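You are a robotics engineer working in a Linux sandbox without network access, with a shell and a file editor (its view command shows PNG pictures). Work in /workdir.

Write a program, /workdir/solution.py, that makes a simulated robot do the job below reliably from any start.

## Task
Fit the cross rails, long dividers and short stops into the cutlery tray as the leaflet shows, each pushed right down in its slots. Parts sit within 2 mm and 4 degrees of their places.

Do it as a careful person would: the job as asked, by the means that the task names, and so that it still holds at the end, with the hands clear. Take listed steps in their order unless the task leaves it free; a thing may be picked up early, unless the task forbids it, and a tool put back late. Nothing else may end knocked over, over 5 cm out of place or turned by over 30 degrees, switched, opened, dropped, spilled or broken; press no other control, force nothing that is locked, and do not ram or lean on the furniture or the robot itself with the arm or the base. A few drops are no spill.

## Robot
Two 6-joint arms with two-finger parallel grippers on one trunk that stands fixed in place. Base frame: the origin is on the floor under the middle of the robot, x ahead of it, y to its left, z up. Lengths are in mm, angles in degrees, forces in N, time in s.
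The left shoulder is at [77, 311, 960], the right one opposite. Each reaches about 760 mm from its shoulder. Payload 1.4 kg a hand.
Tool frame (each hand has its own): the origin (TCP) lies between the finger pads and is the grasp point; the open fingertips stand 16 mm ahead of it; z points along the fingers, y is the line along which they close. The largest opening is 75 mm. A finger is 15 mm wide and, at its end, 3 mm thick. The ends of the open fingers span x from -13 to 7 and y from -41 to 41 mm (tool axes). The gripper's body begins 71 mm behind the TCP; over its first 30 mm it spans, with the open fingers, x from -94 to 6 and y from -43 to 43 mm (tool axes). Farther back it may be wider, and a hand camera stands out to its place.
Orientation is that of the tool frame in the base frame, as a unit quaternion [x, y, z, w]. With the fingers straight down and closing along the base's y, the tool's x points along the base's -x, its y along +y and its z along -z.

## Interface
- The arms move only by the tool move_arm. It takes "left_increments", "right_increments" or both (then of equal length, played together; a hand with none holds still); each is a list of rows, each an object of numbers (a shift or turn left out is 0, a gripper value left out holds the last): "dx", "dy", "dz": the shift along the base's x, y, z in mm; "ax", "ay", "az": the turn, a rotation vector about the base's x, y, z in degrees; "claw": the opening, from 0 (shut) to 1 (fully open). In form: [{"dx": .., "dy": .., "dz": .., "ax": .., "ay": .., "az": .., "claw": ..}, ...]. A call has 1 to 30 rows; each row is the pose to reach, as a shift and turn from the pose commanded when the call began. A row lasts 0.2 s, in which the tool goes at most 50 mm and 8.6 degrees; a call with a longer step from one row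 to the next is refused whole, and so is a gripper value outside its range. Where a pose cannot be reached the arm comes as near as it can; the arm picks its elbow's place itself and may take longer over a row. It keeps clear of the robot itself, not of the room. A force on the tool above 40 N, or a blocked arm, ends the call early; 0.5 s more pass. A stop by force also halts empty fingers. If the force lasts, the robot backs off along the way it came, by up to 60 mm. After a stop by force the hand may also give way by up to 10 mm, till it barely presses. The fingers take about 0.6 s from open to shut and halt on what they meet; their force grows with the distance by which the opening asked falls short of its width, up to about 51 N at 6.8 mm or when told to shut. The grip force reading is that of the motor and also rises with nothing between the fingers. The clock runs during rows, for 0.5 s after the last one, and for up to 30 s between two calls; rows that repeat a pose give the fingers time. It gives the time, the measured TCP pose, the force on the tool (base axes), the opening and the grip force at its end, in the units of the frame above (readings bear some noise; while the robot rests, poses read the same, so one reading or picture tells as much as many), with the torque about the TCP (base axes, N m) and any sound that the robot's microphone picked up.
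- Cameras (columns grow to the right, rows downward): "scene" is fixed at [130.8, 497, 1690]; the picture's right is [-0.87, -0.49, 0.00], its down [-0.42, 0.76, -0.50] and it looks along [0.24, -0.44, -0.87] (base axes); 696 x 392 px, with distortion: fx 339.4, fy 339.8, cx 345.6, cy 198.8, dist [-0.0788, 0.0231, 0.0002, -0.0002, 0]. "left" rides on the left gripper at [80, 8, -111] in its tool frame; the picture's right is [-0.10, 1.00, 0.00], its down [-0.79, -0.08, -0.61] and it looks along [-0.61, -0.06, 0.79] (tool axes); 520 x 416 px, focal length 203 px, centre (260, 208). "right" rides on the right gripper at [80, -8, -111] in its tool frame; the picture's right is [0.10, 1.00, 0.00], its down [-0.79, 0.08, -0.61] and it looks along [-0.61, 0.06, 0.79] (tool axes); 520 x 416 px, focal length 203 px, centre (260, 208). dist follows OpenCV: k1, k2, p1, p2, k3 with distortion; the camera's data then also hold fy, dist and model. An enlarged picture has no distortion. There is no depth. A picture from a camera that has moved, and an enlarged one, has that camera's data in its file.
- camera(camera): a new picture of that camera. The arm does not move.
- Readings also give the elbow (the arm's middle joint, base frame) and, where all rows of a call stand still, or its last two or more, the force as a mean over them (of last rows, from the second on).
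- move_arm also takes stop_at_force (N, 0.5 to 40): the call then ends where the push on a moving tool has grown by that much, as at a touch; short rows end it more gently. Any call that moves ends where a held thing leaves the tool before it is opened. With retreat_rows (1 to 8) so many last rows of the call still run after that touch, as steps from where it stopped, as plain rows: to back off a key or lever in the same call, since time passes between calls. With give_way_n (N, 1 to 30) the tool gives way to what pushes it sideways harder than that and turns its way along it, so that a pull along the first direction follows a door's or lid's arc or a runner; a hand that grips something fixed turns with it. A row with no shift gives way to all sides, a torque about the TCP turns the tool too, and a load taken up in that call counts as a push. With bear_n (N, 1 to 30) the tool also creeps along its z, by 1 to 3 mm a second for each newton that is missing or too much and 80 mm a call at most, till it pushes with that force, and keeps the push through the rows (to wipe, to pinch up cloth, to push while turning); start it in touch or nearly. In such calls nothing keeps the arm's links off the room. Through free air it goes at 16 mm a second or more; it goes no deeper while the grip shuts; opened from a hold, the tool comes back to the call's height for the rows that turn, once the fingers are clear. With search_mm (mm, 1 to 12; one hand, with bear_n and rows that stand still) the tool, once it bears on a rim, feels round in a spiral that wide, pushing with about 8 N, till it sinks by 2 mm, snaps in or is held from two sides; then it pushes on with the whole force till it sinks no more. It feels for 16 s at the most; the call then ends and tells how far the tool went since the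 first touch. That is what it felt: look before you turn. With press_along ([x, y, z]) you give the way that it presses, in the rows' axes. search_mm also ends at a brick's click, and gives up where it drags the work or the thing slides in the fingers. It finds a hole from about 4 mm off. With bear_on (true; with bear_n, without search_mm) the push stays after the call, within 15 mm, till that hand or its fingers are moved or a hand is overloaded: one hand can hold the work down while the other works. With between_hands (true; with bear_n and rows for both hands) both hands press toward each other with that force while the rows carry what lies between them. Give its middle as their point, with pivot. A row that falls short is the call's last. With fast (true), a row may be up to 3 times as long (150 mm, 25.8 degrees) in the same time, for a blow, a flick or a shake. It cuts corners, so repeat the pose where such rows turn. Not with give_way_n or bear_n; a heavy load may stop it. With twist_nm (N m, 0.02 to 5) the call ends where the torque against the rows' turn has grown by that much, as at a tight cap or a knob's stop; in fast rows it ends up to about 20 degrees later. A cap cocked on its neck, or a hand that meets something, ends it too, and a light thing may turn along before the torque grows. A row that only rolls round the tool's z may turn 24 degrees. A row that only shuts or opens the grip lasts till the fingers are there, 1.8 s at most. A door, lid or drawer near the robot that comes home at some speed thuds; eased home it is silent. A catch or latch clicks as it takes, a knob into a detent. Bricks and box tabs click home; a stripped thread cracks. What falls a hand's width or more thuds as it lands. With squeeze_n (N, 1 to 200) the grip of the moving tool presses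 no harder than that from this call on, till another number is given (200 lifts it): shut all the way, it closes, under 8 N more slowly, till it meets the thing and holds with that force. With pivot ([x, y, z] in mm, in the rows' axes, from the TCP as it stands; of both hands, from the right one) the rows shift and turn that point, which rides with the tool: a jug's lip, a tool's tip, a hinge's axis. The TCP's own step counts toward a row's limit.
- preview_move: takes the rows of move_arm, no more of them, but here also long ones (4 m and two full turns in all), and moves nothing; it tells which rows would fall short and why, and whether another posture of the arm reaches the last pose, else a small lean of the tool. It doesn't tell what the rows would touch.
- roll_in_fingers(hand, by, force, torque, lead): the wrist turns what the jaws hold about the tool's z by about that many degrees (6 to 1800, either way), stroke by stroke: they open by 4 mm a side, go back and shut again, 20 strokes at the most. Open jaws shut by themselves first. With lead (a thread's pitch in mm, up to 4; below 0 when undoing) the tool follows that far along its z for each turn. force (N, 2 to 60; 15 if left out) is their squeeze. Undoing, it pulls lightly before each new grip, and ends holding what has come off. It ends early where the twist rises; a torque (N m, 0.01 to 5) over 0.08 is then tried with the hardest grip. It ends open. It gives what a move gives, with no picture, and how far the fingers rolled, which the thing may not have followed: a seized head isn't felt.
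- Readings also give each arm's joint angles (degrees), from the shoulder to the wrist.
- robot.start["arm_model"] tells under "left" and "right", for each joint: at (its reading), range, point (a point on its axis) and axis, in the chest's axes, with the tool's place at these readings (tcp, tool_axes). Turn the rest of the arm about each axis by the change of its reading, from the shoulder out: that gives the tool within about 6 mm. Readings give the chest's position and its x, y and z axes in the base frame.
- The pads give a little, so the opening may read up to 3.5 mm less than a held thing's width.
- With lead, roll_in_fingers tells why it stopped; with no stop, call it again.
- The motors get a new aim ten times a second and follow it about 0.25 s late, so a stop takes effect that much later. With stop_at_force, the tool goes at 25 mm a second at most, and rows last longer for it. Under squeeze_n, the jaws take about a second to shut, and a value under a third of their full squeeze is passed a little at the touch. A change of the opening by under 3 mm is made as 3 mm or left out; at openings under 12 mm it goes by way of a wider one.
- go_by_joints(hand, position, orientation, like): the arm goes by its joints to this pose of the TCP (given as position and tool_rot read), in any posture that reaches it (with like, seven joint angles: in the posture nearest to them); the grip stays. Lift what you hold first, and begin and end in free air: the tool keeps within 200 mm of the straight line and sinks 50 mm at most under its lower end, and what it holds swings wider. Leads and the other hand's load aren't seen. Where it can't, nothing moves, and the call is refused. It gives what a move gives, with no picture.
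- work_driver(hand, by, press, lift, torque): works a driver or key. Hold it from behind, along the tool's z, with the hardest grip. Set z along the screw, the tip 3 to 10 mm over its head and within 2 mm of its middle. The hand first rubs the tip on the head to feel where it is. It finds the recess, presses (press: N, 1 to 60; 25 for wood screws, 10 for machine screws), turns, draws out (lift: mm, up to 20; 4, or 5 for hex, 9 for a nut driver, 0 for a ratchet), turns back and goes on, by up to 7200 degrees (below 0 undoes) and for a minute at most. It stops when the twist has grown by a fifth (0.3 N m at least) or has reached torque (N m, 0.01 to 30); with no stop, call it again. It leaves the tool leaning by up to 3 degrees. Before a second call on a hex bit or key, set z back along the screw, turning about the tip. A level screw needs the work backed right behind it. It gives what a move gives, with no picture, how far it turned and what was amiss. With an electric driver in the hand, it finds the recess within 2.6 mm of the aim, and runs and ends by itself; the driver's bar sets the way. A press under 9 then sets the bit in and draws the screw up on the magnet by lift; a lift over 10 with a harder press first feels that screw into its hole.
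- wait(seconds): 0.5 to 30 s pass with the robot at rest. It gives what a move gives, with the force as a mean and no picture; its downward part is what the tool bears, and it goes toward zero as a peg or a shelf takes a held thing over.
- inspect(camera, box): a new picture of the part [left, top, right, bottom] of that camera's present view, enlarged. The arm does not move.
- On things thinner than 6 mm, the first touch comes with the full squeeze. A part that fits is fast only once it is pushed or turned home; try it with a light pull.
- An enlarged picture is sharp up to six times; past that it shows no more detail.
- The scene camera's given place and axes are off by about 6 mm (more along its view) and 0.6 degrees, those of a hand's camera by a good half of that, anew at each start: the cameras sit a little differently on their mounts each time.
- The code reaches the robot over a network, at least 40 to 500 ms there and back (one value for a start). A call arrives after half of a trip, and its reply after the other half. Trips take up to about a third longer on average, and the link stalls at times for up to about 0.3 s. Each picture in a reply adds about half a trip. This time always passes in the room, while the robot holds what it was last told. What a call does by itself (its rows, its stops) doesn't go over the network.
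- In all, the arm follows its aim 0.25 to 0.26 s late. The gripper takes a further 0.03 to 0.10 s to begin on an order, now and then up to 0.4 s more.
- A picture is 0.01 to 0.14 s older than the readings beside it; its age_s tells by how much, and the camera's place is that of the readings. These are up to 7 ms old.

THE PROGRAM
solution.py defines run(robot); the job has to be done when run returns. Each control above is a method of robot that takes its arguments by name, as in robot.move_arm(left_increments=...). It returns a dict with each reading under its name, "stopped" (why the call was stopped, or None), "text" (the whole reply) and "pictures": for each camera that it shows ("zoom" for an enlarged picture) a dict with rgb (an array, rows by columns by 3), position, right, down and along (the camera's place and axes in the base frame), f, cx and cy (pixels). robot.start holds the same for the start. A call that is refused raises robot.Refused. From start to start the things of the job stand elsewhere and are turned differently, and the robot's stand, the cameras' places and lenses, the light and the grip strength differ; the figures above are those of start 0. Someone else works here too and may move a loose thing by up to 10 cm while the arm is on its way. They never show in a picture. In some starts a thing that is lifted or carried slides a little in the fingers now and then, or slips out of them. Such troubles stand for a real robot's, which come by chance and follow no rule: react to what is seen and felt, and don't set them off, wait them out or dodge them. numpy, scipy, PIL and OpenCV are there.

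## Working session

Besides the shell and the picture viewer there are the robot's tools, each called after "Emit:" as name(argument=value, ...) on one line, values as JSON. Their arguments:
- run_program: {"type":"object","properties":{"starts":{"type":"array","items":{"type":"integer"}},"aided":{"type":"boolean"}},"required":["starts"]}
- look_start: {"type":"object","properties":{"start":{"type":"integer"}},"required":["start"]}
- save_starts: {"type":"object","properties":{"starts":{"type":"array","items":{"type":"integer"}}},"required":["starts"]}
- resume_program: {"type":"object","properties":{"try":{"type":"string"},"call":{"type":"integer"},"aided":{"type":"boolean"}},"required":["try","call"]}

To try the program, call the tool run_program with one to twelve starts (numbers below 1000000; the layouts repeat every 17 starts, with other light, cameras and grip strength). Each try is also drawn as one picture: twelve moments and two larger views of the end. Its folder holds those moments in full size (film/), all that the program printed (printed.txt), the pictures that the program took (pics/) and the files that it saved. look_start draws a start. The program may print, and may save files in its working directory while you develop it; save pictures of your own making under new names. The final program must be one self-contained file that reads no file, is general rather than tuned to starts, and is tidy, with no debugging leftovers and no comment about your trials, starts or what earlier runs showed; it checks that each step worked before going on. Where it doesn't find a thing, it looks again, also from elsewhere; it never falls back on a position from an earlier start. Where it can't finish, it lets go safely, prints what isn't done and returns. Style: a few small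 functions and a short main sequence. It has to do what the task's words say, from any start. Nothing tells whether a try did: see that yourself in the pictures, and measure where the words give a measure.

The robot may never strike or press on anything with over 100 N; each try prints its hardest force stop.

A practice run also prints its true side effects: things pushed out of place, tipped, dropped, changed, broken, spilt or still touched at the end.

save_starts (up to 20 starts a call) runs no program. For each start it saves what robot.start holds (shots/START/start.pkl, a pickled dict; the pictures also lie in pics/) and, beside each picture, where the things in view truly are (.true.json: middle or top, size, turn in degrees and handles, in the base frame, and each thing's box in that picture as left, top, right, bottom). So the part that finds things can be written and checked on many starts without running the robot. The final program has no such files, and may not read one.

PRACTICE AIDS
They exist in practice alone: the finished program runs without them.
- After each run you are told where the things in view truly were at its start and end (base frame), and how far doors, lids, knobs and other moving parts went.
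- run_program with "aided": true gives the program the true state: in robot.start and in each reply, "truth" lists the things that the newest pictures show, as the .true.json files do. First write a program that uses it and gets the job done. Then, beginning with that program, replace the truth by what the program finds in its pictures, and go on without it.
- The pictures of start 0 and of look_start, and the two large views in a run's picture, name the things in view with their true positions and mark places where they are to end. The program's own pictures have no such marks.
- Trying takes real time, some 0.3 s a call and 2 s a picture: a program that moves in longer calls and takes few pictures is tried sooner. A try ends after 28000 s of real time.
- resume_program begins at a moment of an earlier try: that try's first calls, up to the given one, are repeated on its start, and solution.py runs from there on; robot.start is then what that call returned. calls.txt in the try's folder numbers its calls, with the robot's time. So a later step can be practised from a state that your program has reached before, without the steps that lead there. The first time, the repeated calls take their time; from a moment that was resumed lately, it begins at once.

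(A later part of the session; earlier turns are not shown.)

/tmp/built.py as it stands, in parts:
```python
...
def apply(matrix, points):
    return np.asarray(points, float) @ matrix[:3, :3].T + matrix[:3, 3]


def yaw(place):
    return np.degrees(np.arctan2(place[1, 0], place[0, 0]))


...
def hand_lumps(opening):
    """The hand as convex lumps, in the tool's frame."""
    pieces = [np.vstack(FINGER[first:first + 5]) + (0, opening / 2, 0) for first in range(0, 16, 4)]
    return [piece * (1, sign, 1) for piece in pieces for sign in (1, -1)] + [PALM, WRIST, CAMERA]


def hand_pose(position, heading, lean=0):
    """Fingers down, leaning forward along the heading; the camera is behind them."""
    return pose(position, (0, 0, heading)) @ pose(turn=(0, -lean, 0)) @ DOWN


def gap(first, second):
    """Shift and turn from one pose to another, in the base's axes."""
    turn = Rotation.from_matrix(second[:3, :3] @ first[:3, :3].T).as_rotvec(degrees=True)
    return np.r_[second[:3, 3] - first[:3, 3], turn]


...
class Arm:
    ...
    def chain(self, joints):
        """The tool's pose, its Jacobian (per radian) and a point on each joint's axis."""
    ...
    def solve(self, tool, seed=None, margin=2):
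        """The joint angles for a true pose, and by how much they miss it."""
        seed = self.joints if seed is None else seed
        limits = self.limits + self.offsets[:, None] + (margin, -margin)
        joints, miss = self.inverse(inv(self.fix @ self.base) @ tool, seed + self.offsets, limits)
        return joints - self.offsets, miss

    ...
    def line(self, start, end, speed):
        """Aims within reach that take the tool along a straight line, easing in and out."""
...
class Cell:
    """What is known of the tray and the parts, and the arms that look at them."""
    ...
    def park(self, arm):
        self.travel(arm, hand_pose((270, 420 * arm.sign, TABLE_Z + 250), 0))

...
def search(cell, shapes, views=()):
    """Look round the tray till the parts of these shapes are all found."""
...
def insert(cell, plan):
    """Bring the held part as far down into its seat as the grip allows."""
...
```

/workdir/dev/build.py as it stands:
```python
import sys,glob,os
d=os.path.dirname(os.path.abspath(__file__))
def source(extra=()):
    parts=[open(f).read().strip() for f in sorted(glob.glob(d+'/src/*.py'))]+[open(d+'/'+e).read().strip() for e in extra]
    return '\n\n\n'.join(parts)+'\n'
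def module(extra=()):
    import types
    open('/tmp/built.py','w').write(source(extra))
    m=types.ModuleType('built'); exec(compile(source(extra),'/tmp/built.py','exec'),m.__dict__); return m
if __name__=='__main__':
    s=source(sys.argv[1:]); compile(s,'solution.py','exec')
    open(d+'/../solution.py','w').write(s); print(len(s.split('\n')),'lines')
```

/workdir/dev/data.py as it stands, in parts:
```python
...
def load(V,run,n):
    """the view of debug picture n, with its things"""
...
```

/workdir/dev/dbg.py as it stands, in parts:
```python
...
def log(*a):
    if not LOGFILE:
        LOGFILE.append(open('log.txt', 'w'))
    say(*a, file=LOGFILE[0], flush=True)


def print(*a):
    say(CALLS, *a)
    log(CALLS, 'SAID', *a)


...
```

View /tmp/m.png

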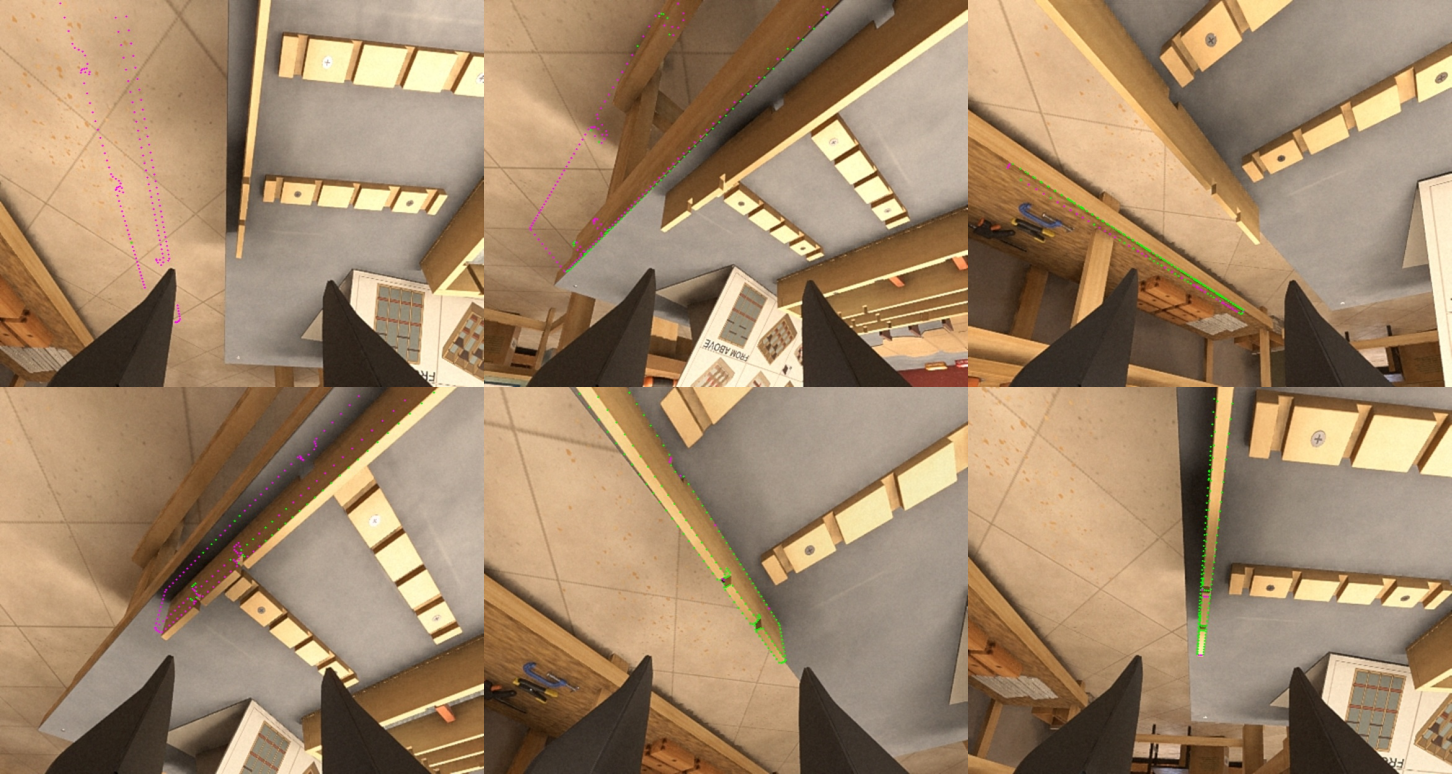

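```bash
cd /workdir; grep -rl "preview" dev/*.py runs/*/calls.txt | head; cat dev/exp5.py | head -40; python3 - <<'EOF'
import pickle,sys,numpy as np
sys.path.insert(0,'dev'); import build
V=build.module(['dbg.py'])
L=pickle.load(open('runs/023_start115/log.pkl','rb'))
for c,side,before,aims,reading,joints,force,op in L:
    if c in (300,302,303,304,347,349,350,351):
        print(c,side,np.round(reading[:3,3]),'head %.0f'%V.yaw(reading@V.DOWN),'aim',np.round(aims[-1][:3,3]),np.round(joints),'cam',np.round(V.apply(reading,V.CAMERA).min(0)),np.round(V.apply(reading,V.CAMERA).max(0)))
EOF
```

```text
dev/exp5.py
runs/014_start0/calls.txt
@guarded
def run(robot):
    cell = Cell(robot)
    shots = []
    for arm in cell.arms:
        cell.park(arm)
    for arm in cell.arms:
        for x, y, z, heading, lean in ((300, 250, 1060, -25, 15), (330, 80, 1080, -20, 10), (300, 300, 1060, 10, 15)):
            cell.travel(arm, hand_pose((x, y * arm.sign, z), heading * arm.sign, lean))
            view = arm.picture()
            print(arm.side, arm.joints, gap(arm.reading, arm.aim))
            shots.append((arm.side, {**arm.lens, 'rgb': view.rgb.astype(np.uint8)}, view.eye, view.free))
        cell.park(arm)
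    pickle.dump(shots, open('shots.pkl', 'wb'))
    arm = cell.arms[1]
    if abs(robot.start['pictures']['scene']['position'][0] - 130.8) < 1:
        cell.travel(arm, hand_pose((250, -213, 900), 90, 10))
        r = robot.move_arm(right_increments=[{'dx': -20 * i} for i in range(1, 7)])
        say([l for l in r['text'].split('\n') if not l.startswith(('left_', 'chest', 'truth'))], r['stopped'], [k for k in r if not k.startswith(('left_', 'right_'))])
        r = robot.move_arm(right_increments=[{'dx': 40}] * 2)
        say(r['right_position'])
        r = robot.preview_move(right_increments=[{'dx': -20 * i} for i in range(1, 7)])
        say(r)
300 left [214. 228. 854.] head -132 aim [212. 227. 823.] [ 41. -18. 149.  48.  91. -91.] cam [244. 265. 959.] [292. 312. 987.]
302 left [214. 228. 853.] head -131 aim [212. 228. 806.] [ 41. -18. 149.  48.  91. -90.] cam [244. 266. 959.] [291. 312. 987.]
303 left [214. 228. 853.] head -131 aim [212. 228. 849.] [ 41. -18. 149.  48.  91. -90.] cam [244. 266. 959.] [291. 312. 987.]
304 left [214. 228. 853.] head -131 aim [210. 227. 846.] [ 41. -18. 149.  48.  91. -90.] cam [244. 266. 959.] [291. 312. 987.]
347 left [212. 226. 854.] head -131 aim [212. 224. 823.] [ 46. -12. 147.  50.  95. -84.] cam [241. 251. 963.] [289. 300. 996.]
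349 left [212. 226. 854.] head -131 aim [212. 225. 805.] [ 46. -12. 147.  50.  95. -84.] cam [241. 251. 963.] [289. 300. 995.]
350 left [212. 226. 854.] head -131 aim [212. 225. 852.] [ 46. -12. 147.  50.  95. -84.] cam [241. 251. 963.] [289. 300. 995.]
351 left [212. 226. 854.] head -131 aim [212. 224. 849.] [ 46. -12. 147.  50.  95. -84.] cam [241. 252. 963.] [289. 300. 995.]
```

```bash
cd /workdir; tail -3 runs/014_start0/printed.txt | cut -c1-1500; python3 - <<'EOF'
import pickle,sys,numpy as np
s=pickle.load(open('shots/0/start.pkl','rb'))
m=s['arm_model']['left']
for k in m: print(k,np.round(np.array(m[k],float),1).tolist())
EOF
```

```text
['time: 35.2', 'right_position: [134.9, -211.0, 899.7]', 'right_tool_rot: [0.706, -0.703, -0.065, -0.062]', 'right_wrist_force: [2.0, 0.2, 2.0]', 'right_moment: [0.04, 0.02, 0.05]', 'right_gripper_width: 74.9', 'right_grasp_force: 0.1', 'right_joint angles: [53.6, -35.7, 0.0, 146.3, 61.2, 83.7, -36.1]', 'right_elbow: [-19.9, -408.0, 1174.1]', "right joints allow a turn about the tool's z of: [10.0, 0.0]"] None ['stopped', 'text', 'time', "right joints allow a turn about the tool's z of", 'chest position', 'chest axes', 'truth', 'pictures']
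[172.5, -215.7, 898.8]
{'stopped': None, 'text': "right hand would fall short: row 3, 4, 5, 6 (row 3: the arm would meet the robot's body; short by 21.0 mm and 0.0 degrees; no clear posture reaches the last pose from here)", 'right hand would fall short': "row 3, 4, 5, 6 (row 3: the arm would meet the robot's body; short by 21.0 mm and 0.0 degrees; no clear posture reaches the last pose from here)", 'truth': [{'name': 'cutlery tray', 'centre': [545.0, 35.0, 768.0], 'size': [220.0, 300.0, 56.0], 'yaw': -90.0, 'tilt': 0, 'foot_top_z': [740.0, 796.0]}, {'name': 'cross rail', 'centre': [545.0, -120.0, 756.0], 'size': [207.0, 10.0, 22.0], 'yaw': 0.0, 'tilt': 0, 'foot_top_z': [745.0, 767.0]}, {'name': 'cross rail', 'centre': [545.0, -160.0, 756.0], 'size': [207.0, 10.0, 22.0], 'yaw': 0.0, 'tilt': 0, 'foot_top_z': [745.0, 767.0]}, {'name': 'long divider', 'centre': [545.0, -200.0, 770.0], 'size': [6.0, 287.0, 50.0], 'yaw': -90.0, 'tilt': 0, 'foot_top_z': [745.0, 795.0]}, {'name': 'long divider', 'centre': [545.0, -240.0, 770.0], 'size': [6.0, 287.0, 50.0], 'yaw': -90.0, 'tilt': 0, 'foot_top_z': [745.0, 795.0]}, {'name': 'long divider', 'centre': [545.0, -280.0, 770.0], 'size': [6.0, 287.0, 50.0], 'yaw': -90.0, 'tilt': 0, 'foot_top_z': [745.0, 795.0]}, {'name': 'short stop', 'centre': [463.0, 207.0, 770.0], 'size': [56.0, 6.0, 50.0], 'yaw': -90.0, 'tilt': 0, 'foot_top_z': [745.0, 795.0]}, {'name': 'short stop', 'centre': [518.0, 207.0, 770.0], 'size': [56.0, 6.0, 50.0], 'yaw': -90.0, 'tilt': 0, 'foot_top_z
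at [-34.4, 4.5, 0.0, 96.3, 78.8, 90.5, -34.2]
range [[-148.0, 173.0], [-88.0, 118.0], [0.0, 0.0], [2.0, 175.0], [-88.0, 88.0], [2.0, 178.0], [-118.0, 118.0]]
point [[60.0, 300.0, -40.9], [76.5, 311.3, 0.0], [76.5, 311.3, 0.0], [93.8, 323.1, 263.2], [301.5, 465.5, 276.1], [334.5, 488.2, 202.4], [302.0, 466.2, 166.8]]
axis [[0.0, 0.0, -1.0], [-0.6, 0.8, 0.0], [0.0, 0.0, 0.0], [-0.6, 0.8, 0.0], [-0.6, 0.8, 0.0], [0.8, 0.6, 0.0], [-0.0, -0.0, 1.0]]
slides [0.0, 0.0, 0.0, 0.0, 0.0, 0.0, 0.0]
tcp [258.1, 467.5, 35.8]
tool_axes [[-1.0, -0.0, -0.0], [-0.0, 1.0, 0.0], [0.0, 0.0, -1.0]]
```

```bash
cd /workdir/dev; cat > exp9.py <<'EOF'
@guarded
def run(robot):
    cell = Cell(robot)
    for arm in cell.arms:
        cell.park(arm)
    arm = cell.arms[0]
    rng = np.random.default_rng(1)
    out = []
    while len(out) < 700:
        tool = hand_pose((rng.uniform(130, 330), rng.uniform(-120, 420), rng.uniform(755, 900) if rng.random() < .7 else rng.uniform(900, 1100)), rng.uniform(-170, 90), rng.choice([0, 0, 10, 20, 35]))
        joints, miss = arm.solve(tool, arm.zero)
        if miss > 0.5:
            continue
        path = [arm.chain(q)[0] for q in np.linspace(arm.joints, joints, 5)[1:]]
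        rows = [dict(zip(('dx', 'dy', 'dz', 'ax', 'ay', 'az'), gap(arm.aim, aim).tolist())) for aim in path]
        try:
            text = robot._robot.preview_move(left_increments=rows)['text']
        except robot.Refused as e:
            text = 'REFUSED %s' % e
        out.append((tool, joints, text))
    pickle.dump(out, open('prev.pkl', 'wb'))
EOF
python3 build.py dbg.py exp9.py
```

```text
1761 lines
```

Emit:
run_program(starts=[115], aided=true)

```text
start 115: the program ran to its end; ended at 125 s after 702 calls; force stops 0; side effects: none; picture: runs/024_start115/film.png
truly, at the start (base frame, mm): cutlery tray middle [396.0, 163.0, 768.0], turned -45.0 degrees; cross rail middle [506.0, 53.0, 756.0], turned 45.0 degrees; cross rail middle [534.0, 25.0, 756.0], turned 45.0 degrees; long divider middle [562.0, -4.0, 770.0], turned -45.0 degrees; long divider middle [590.0, -32.0, 770.0], turned -45.0 degrees; long divider middle [619.0, -60.0, 770.0], turned -45.0 degrees; short stop middle [216.0, 226.0, 770.0], turned -45.0 degrees; short stop middle [255.0, 265.0, 770.0], turned -45.0 degrees; short stop middle [294.0, 304.0, 770.0], turned -45.0 degrees; short stop middle [333.0, 343.0, 770.0], turned -45.0 degrees; brown mailer right inner wall middle [149.0, 339.0, 741.0], turned to 0.0 degrees (shut 90.0, open 0.0); brown mailer right wall top middle [126.0, 362.0, 741.0], turned to 0.0 degrees (shut 90.0, open 0.0); brown mailer right outer wall middle [102.0, 386.0, 741.0], turned to -0.0 degrees (shut 90.0, open 0.0); brown mailer right back ear middle [156.0, 453.0, 741.0], turned to 0.0 degrees (shut 90.0, open 0.0); cutlery tray leaflet middle [620.0, 380.0, 873.0], turned -30.0 degrees; brown mailer right lid wing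 middle [210.0, 522.0, 741.0], turned to 0.0 degrees (shut 90.0, open 0.0)
truly, at the end (base frame, mm): cutlery tray middle [396.0, 163.0, 768.0], turned -45.0 degrees; cross rail middle [506.0, 53.0, 756.0], turned 45.0 degrees; cross rail middle [534.0, 25.0, 756.0], turned 45.0 degrees; long divider middle [562.0, -4.0, 770.0], turned -45.0 degrees; long divider middle [590.0, -32.0, 770.0], turned -45.0 degrees; long divider middle [619.0, -60.0, 770.0], turned -45.0 degrees; short stop middle [216.0, 226.0, 770.0], turned -45.0 degrees; short stop middle [255.0, 265.0, 770.0], turned -45.0 degrees; short stop middle [294.0, 304.0, 770.0], turned -45.0 degrees; short stop middle [333.0, 343.0, 770.0], turned -45.0 degrees; brown mailer right lid wing middle [210.0, 522.0, 741.0], turned to 0.0 degrees (shut 90.0, open 0.0); brown mailer right back ear middle [156.0, 453.0, 741.0], turned to 0.0 degrees (shut 90.0, open 0.0); brown mailer right inner wall middle [149.0, 339.0, 741.0], turned to 0.0 degrees (shut 90.0, open 0.0); brown mailer right wall top middle [126.0, 362.0, 741.0], turned to 0.0 degrees (shut 90.0, open 0.0); brown mailer right outer wall middle [102.0, 386.0, 741.0], turned to -0.0 degrees (shut 90.0, open 0.0); brown mailer lid middle [140.0, 592.0, 741.0], turned to -0.0 degrees (shut 90.0, open 0.0)
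truly, parts that move: brown mailer right inner wall turns from 90 (shut) to 0 (open) degrees: 0 at the start, 0 to 0 on the way, 0 at the end; brown mailer right wall top turns from 90 (shut) to 0 (open) degrees: 0 at the start, 0 to 0 on the way, 0 at the end; brown mailer right outer wall turns from 90 (shut) to 0 (open) degrees: -0 at the start, -0 to -0 on the way, -0 at the end; brown mailer right back ear turns from 90 (shut) to 0 (open) degrees: 0 at the start, 0 to 0 on the way, 0 at the end; brown mailer right lid wing turns from 90 (shut) to 0 (open) degrees: 0 at the start, 0 to 0 on the way, 0 at the end; brown mailer lid turns from 90 (shut) to 0 (open) degrees: -0 at the start, -0 to -0 on the way, -0 at the end
```

```bash
cd /workdir; cat > /tmp/t15.py <<'EOF'
import pickle,sys,numpy as np,re,collections,cv2
sys.path.insert(0,'dev'); import build
V=build.module(['dbg.py'])
O=pickle.load(open('runs/024_start115/prev.pkl','rb'))
C=collections.Counter(re.sub(r'[\d.]+','N',t.split('\n')[0])[:150] for _,_,t in O)
for k,v in C.most_common(12): print(v,k)
bad=np.array(["robot's body" in t and re.search(r'short: row[ \d,]*4',t) is not None for _,_,t in O])
other=np.array(['short' in t for _,_,t in O])&~bad
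print(bad.sum(),other.sum())
class R: pass
r=R(); r.start=pickle.load(open('shots/13/start.pkl','rb'))
arm=V.Cell(r).arms[0]
H=np.vstack(V.hand_lumps(75))
P=[V.apply(t,H) for t,_,_ in O]
keep=~other
best=[]
for X in range(60,150,10):
  for Y in range(40,260,15):
    for Z in (800,860,920,960,1000,1050,1200):
      d=np.array([np.linalg.norm(np.maximum(0,np.c_[p[:,0]-X,np.abs(p[:,1])-Y,p[:,2]-Z]),axis=1).min() for p in P])
      for m in (10,20,30,40,60): best.append((((d<m)!=bad)[keep].sum(),X,Y,Z,m))
print(sorted(best)[:8])
im=np.full((700,1300,3),255,np.uint8)
for (t,q,_),p,b,o in zip(O,P,bad,other):
    if o: continue
    a=p[np.argmin(p[:,0]+0.3*np.maximum(0,np.abs(p[:,1])-130))]
    cv2.circle(im,(int(1000-2*a[1]),int(650-2*a[0])),4,(0,0,255) if b else (0,160,0),-1)
for x in range(0,301,50): cv2.line(im,(0,650-2*x),(1300,650-2*x),(200,200,200)); cv2.putText(im,str(x),(0,650-2*x),0,.5,(0,0,0))
for y in range(-100,501,100): cv2.line(im,(1000-2*y,0),(1000-2*y,700),(200,200,200)); cv2.putText(im,str(y),(1000-2*y,690),0,.5,(0,0,0))
cv2.imwrite('/tmp/m.png',im)
EOF
python3 /tmp/t15.py
```

```text
478 every row is in reach
193 left hand would fall short: row N (row N: the arm would meet the robot's body; short by N mm and N degrees; no clear posture reaches the last pose fro
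28 left hand would fall short: row N, N (row N: the arm would meet the robot's body; short by N mm and N degrees; no clear posture reaches the last pose 
1 left hand would fall short: row N, N, N (row N: the arm would meet the robot's body; short by N mm and N degrees; no clear posture reaches the last po
222 0
[(np.int64(66), 110, 250, 800, 60), (np.int64(66), 120, 250, 800, 60), (np.int64(69), 110, 235, 800, 60), (np.int64(69), 120, 235, 800, 60), (np.int64(72), 110, 220, 800, 60), (np.int64(73), 120, 220, 800, 60), (np.int64(74), 110, 205, 800, 60), (np.int64(74), 120, 205, 800, 60)]
```

View /tmp/m.png

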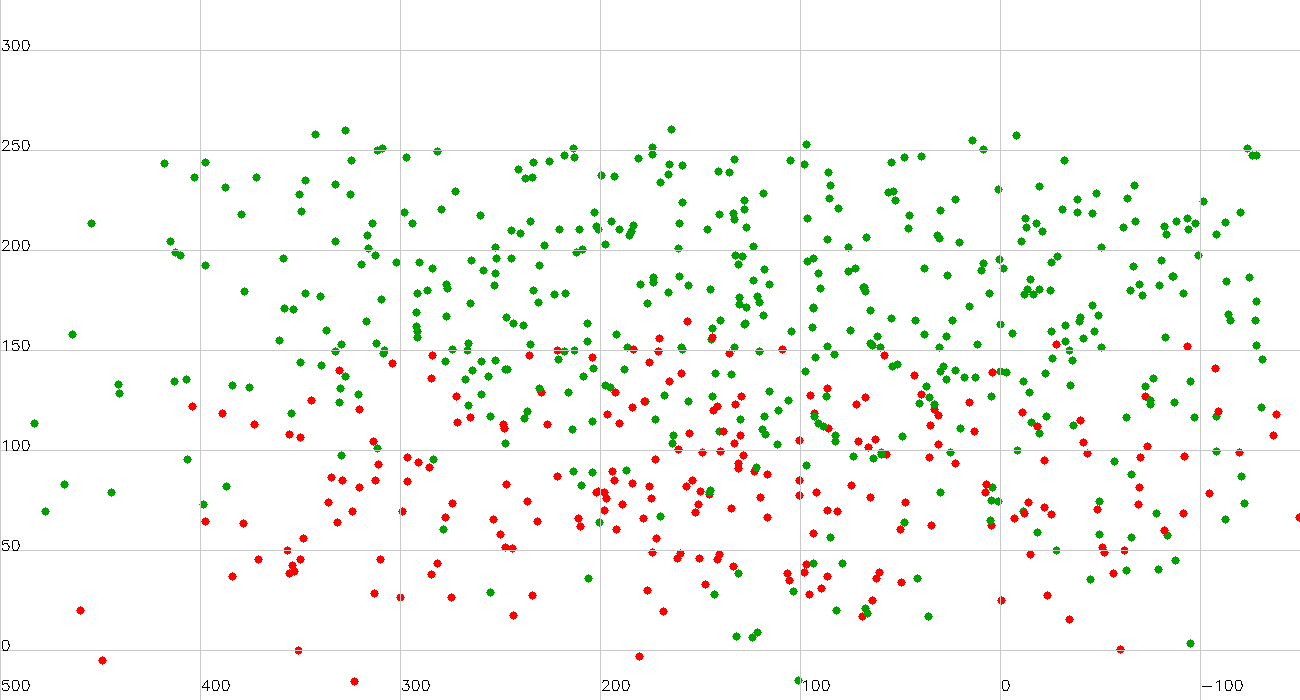

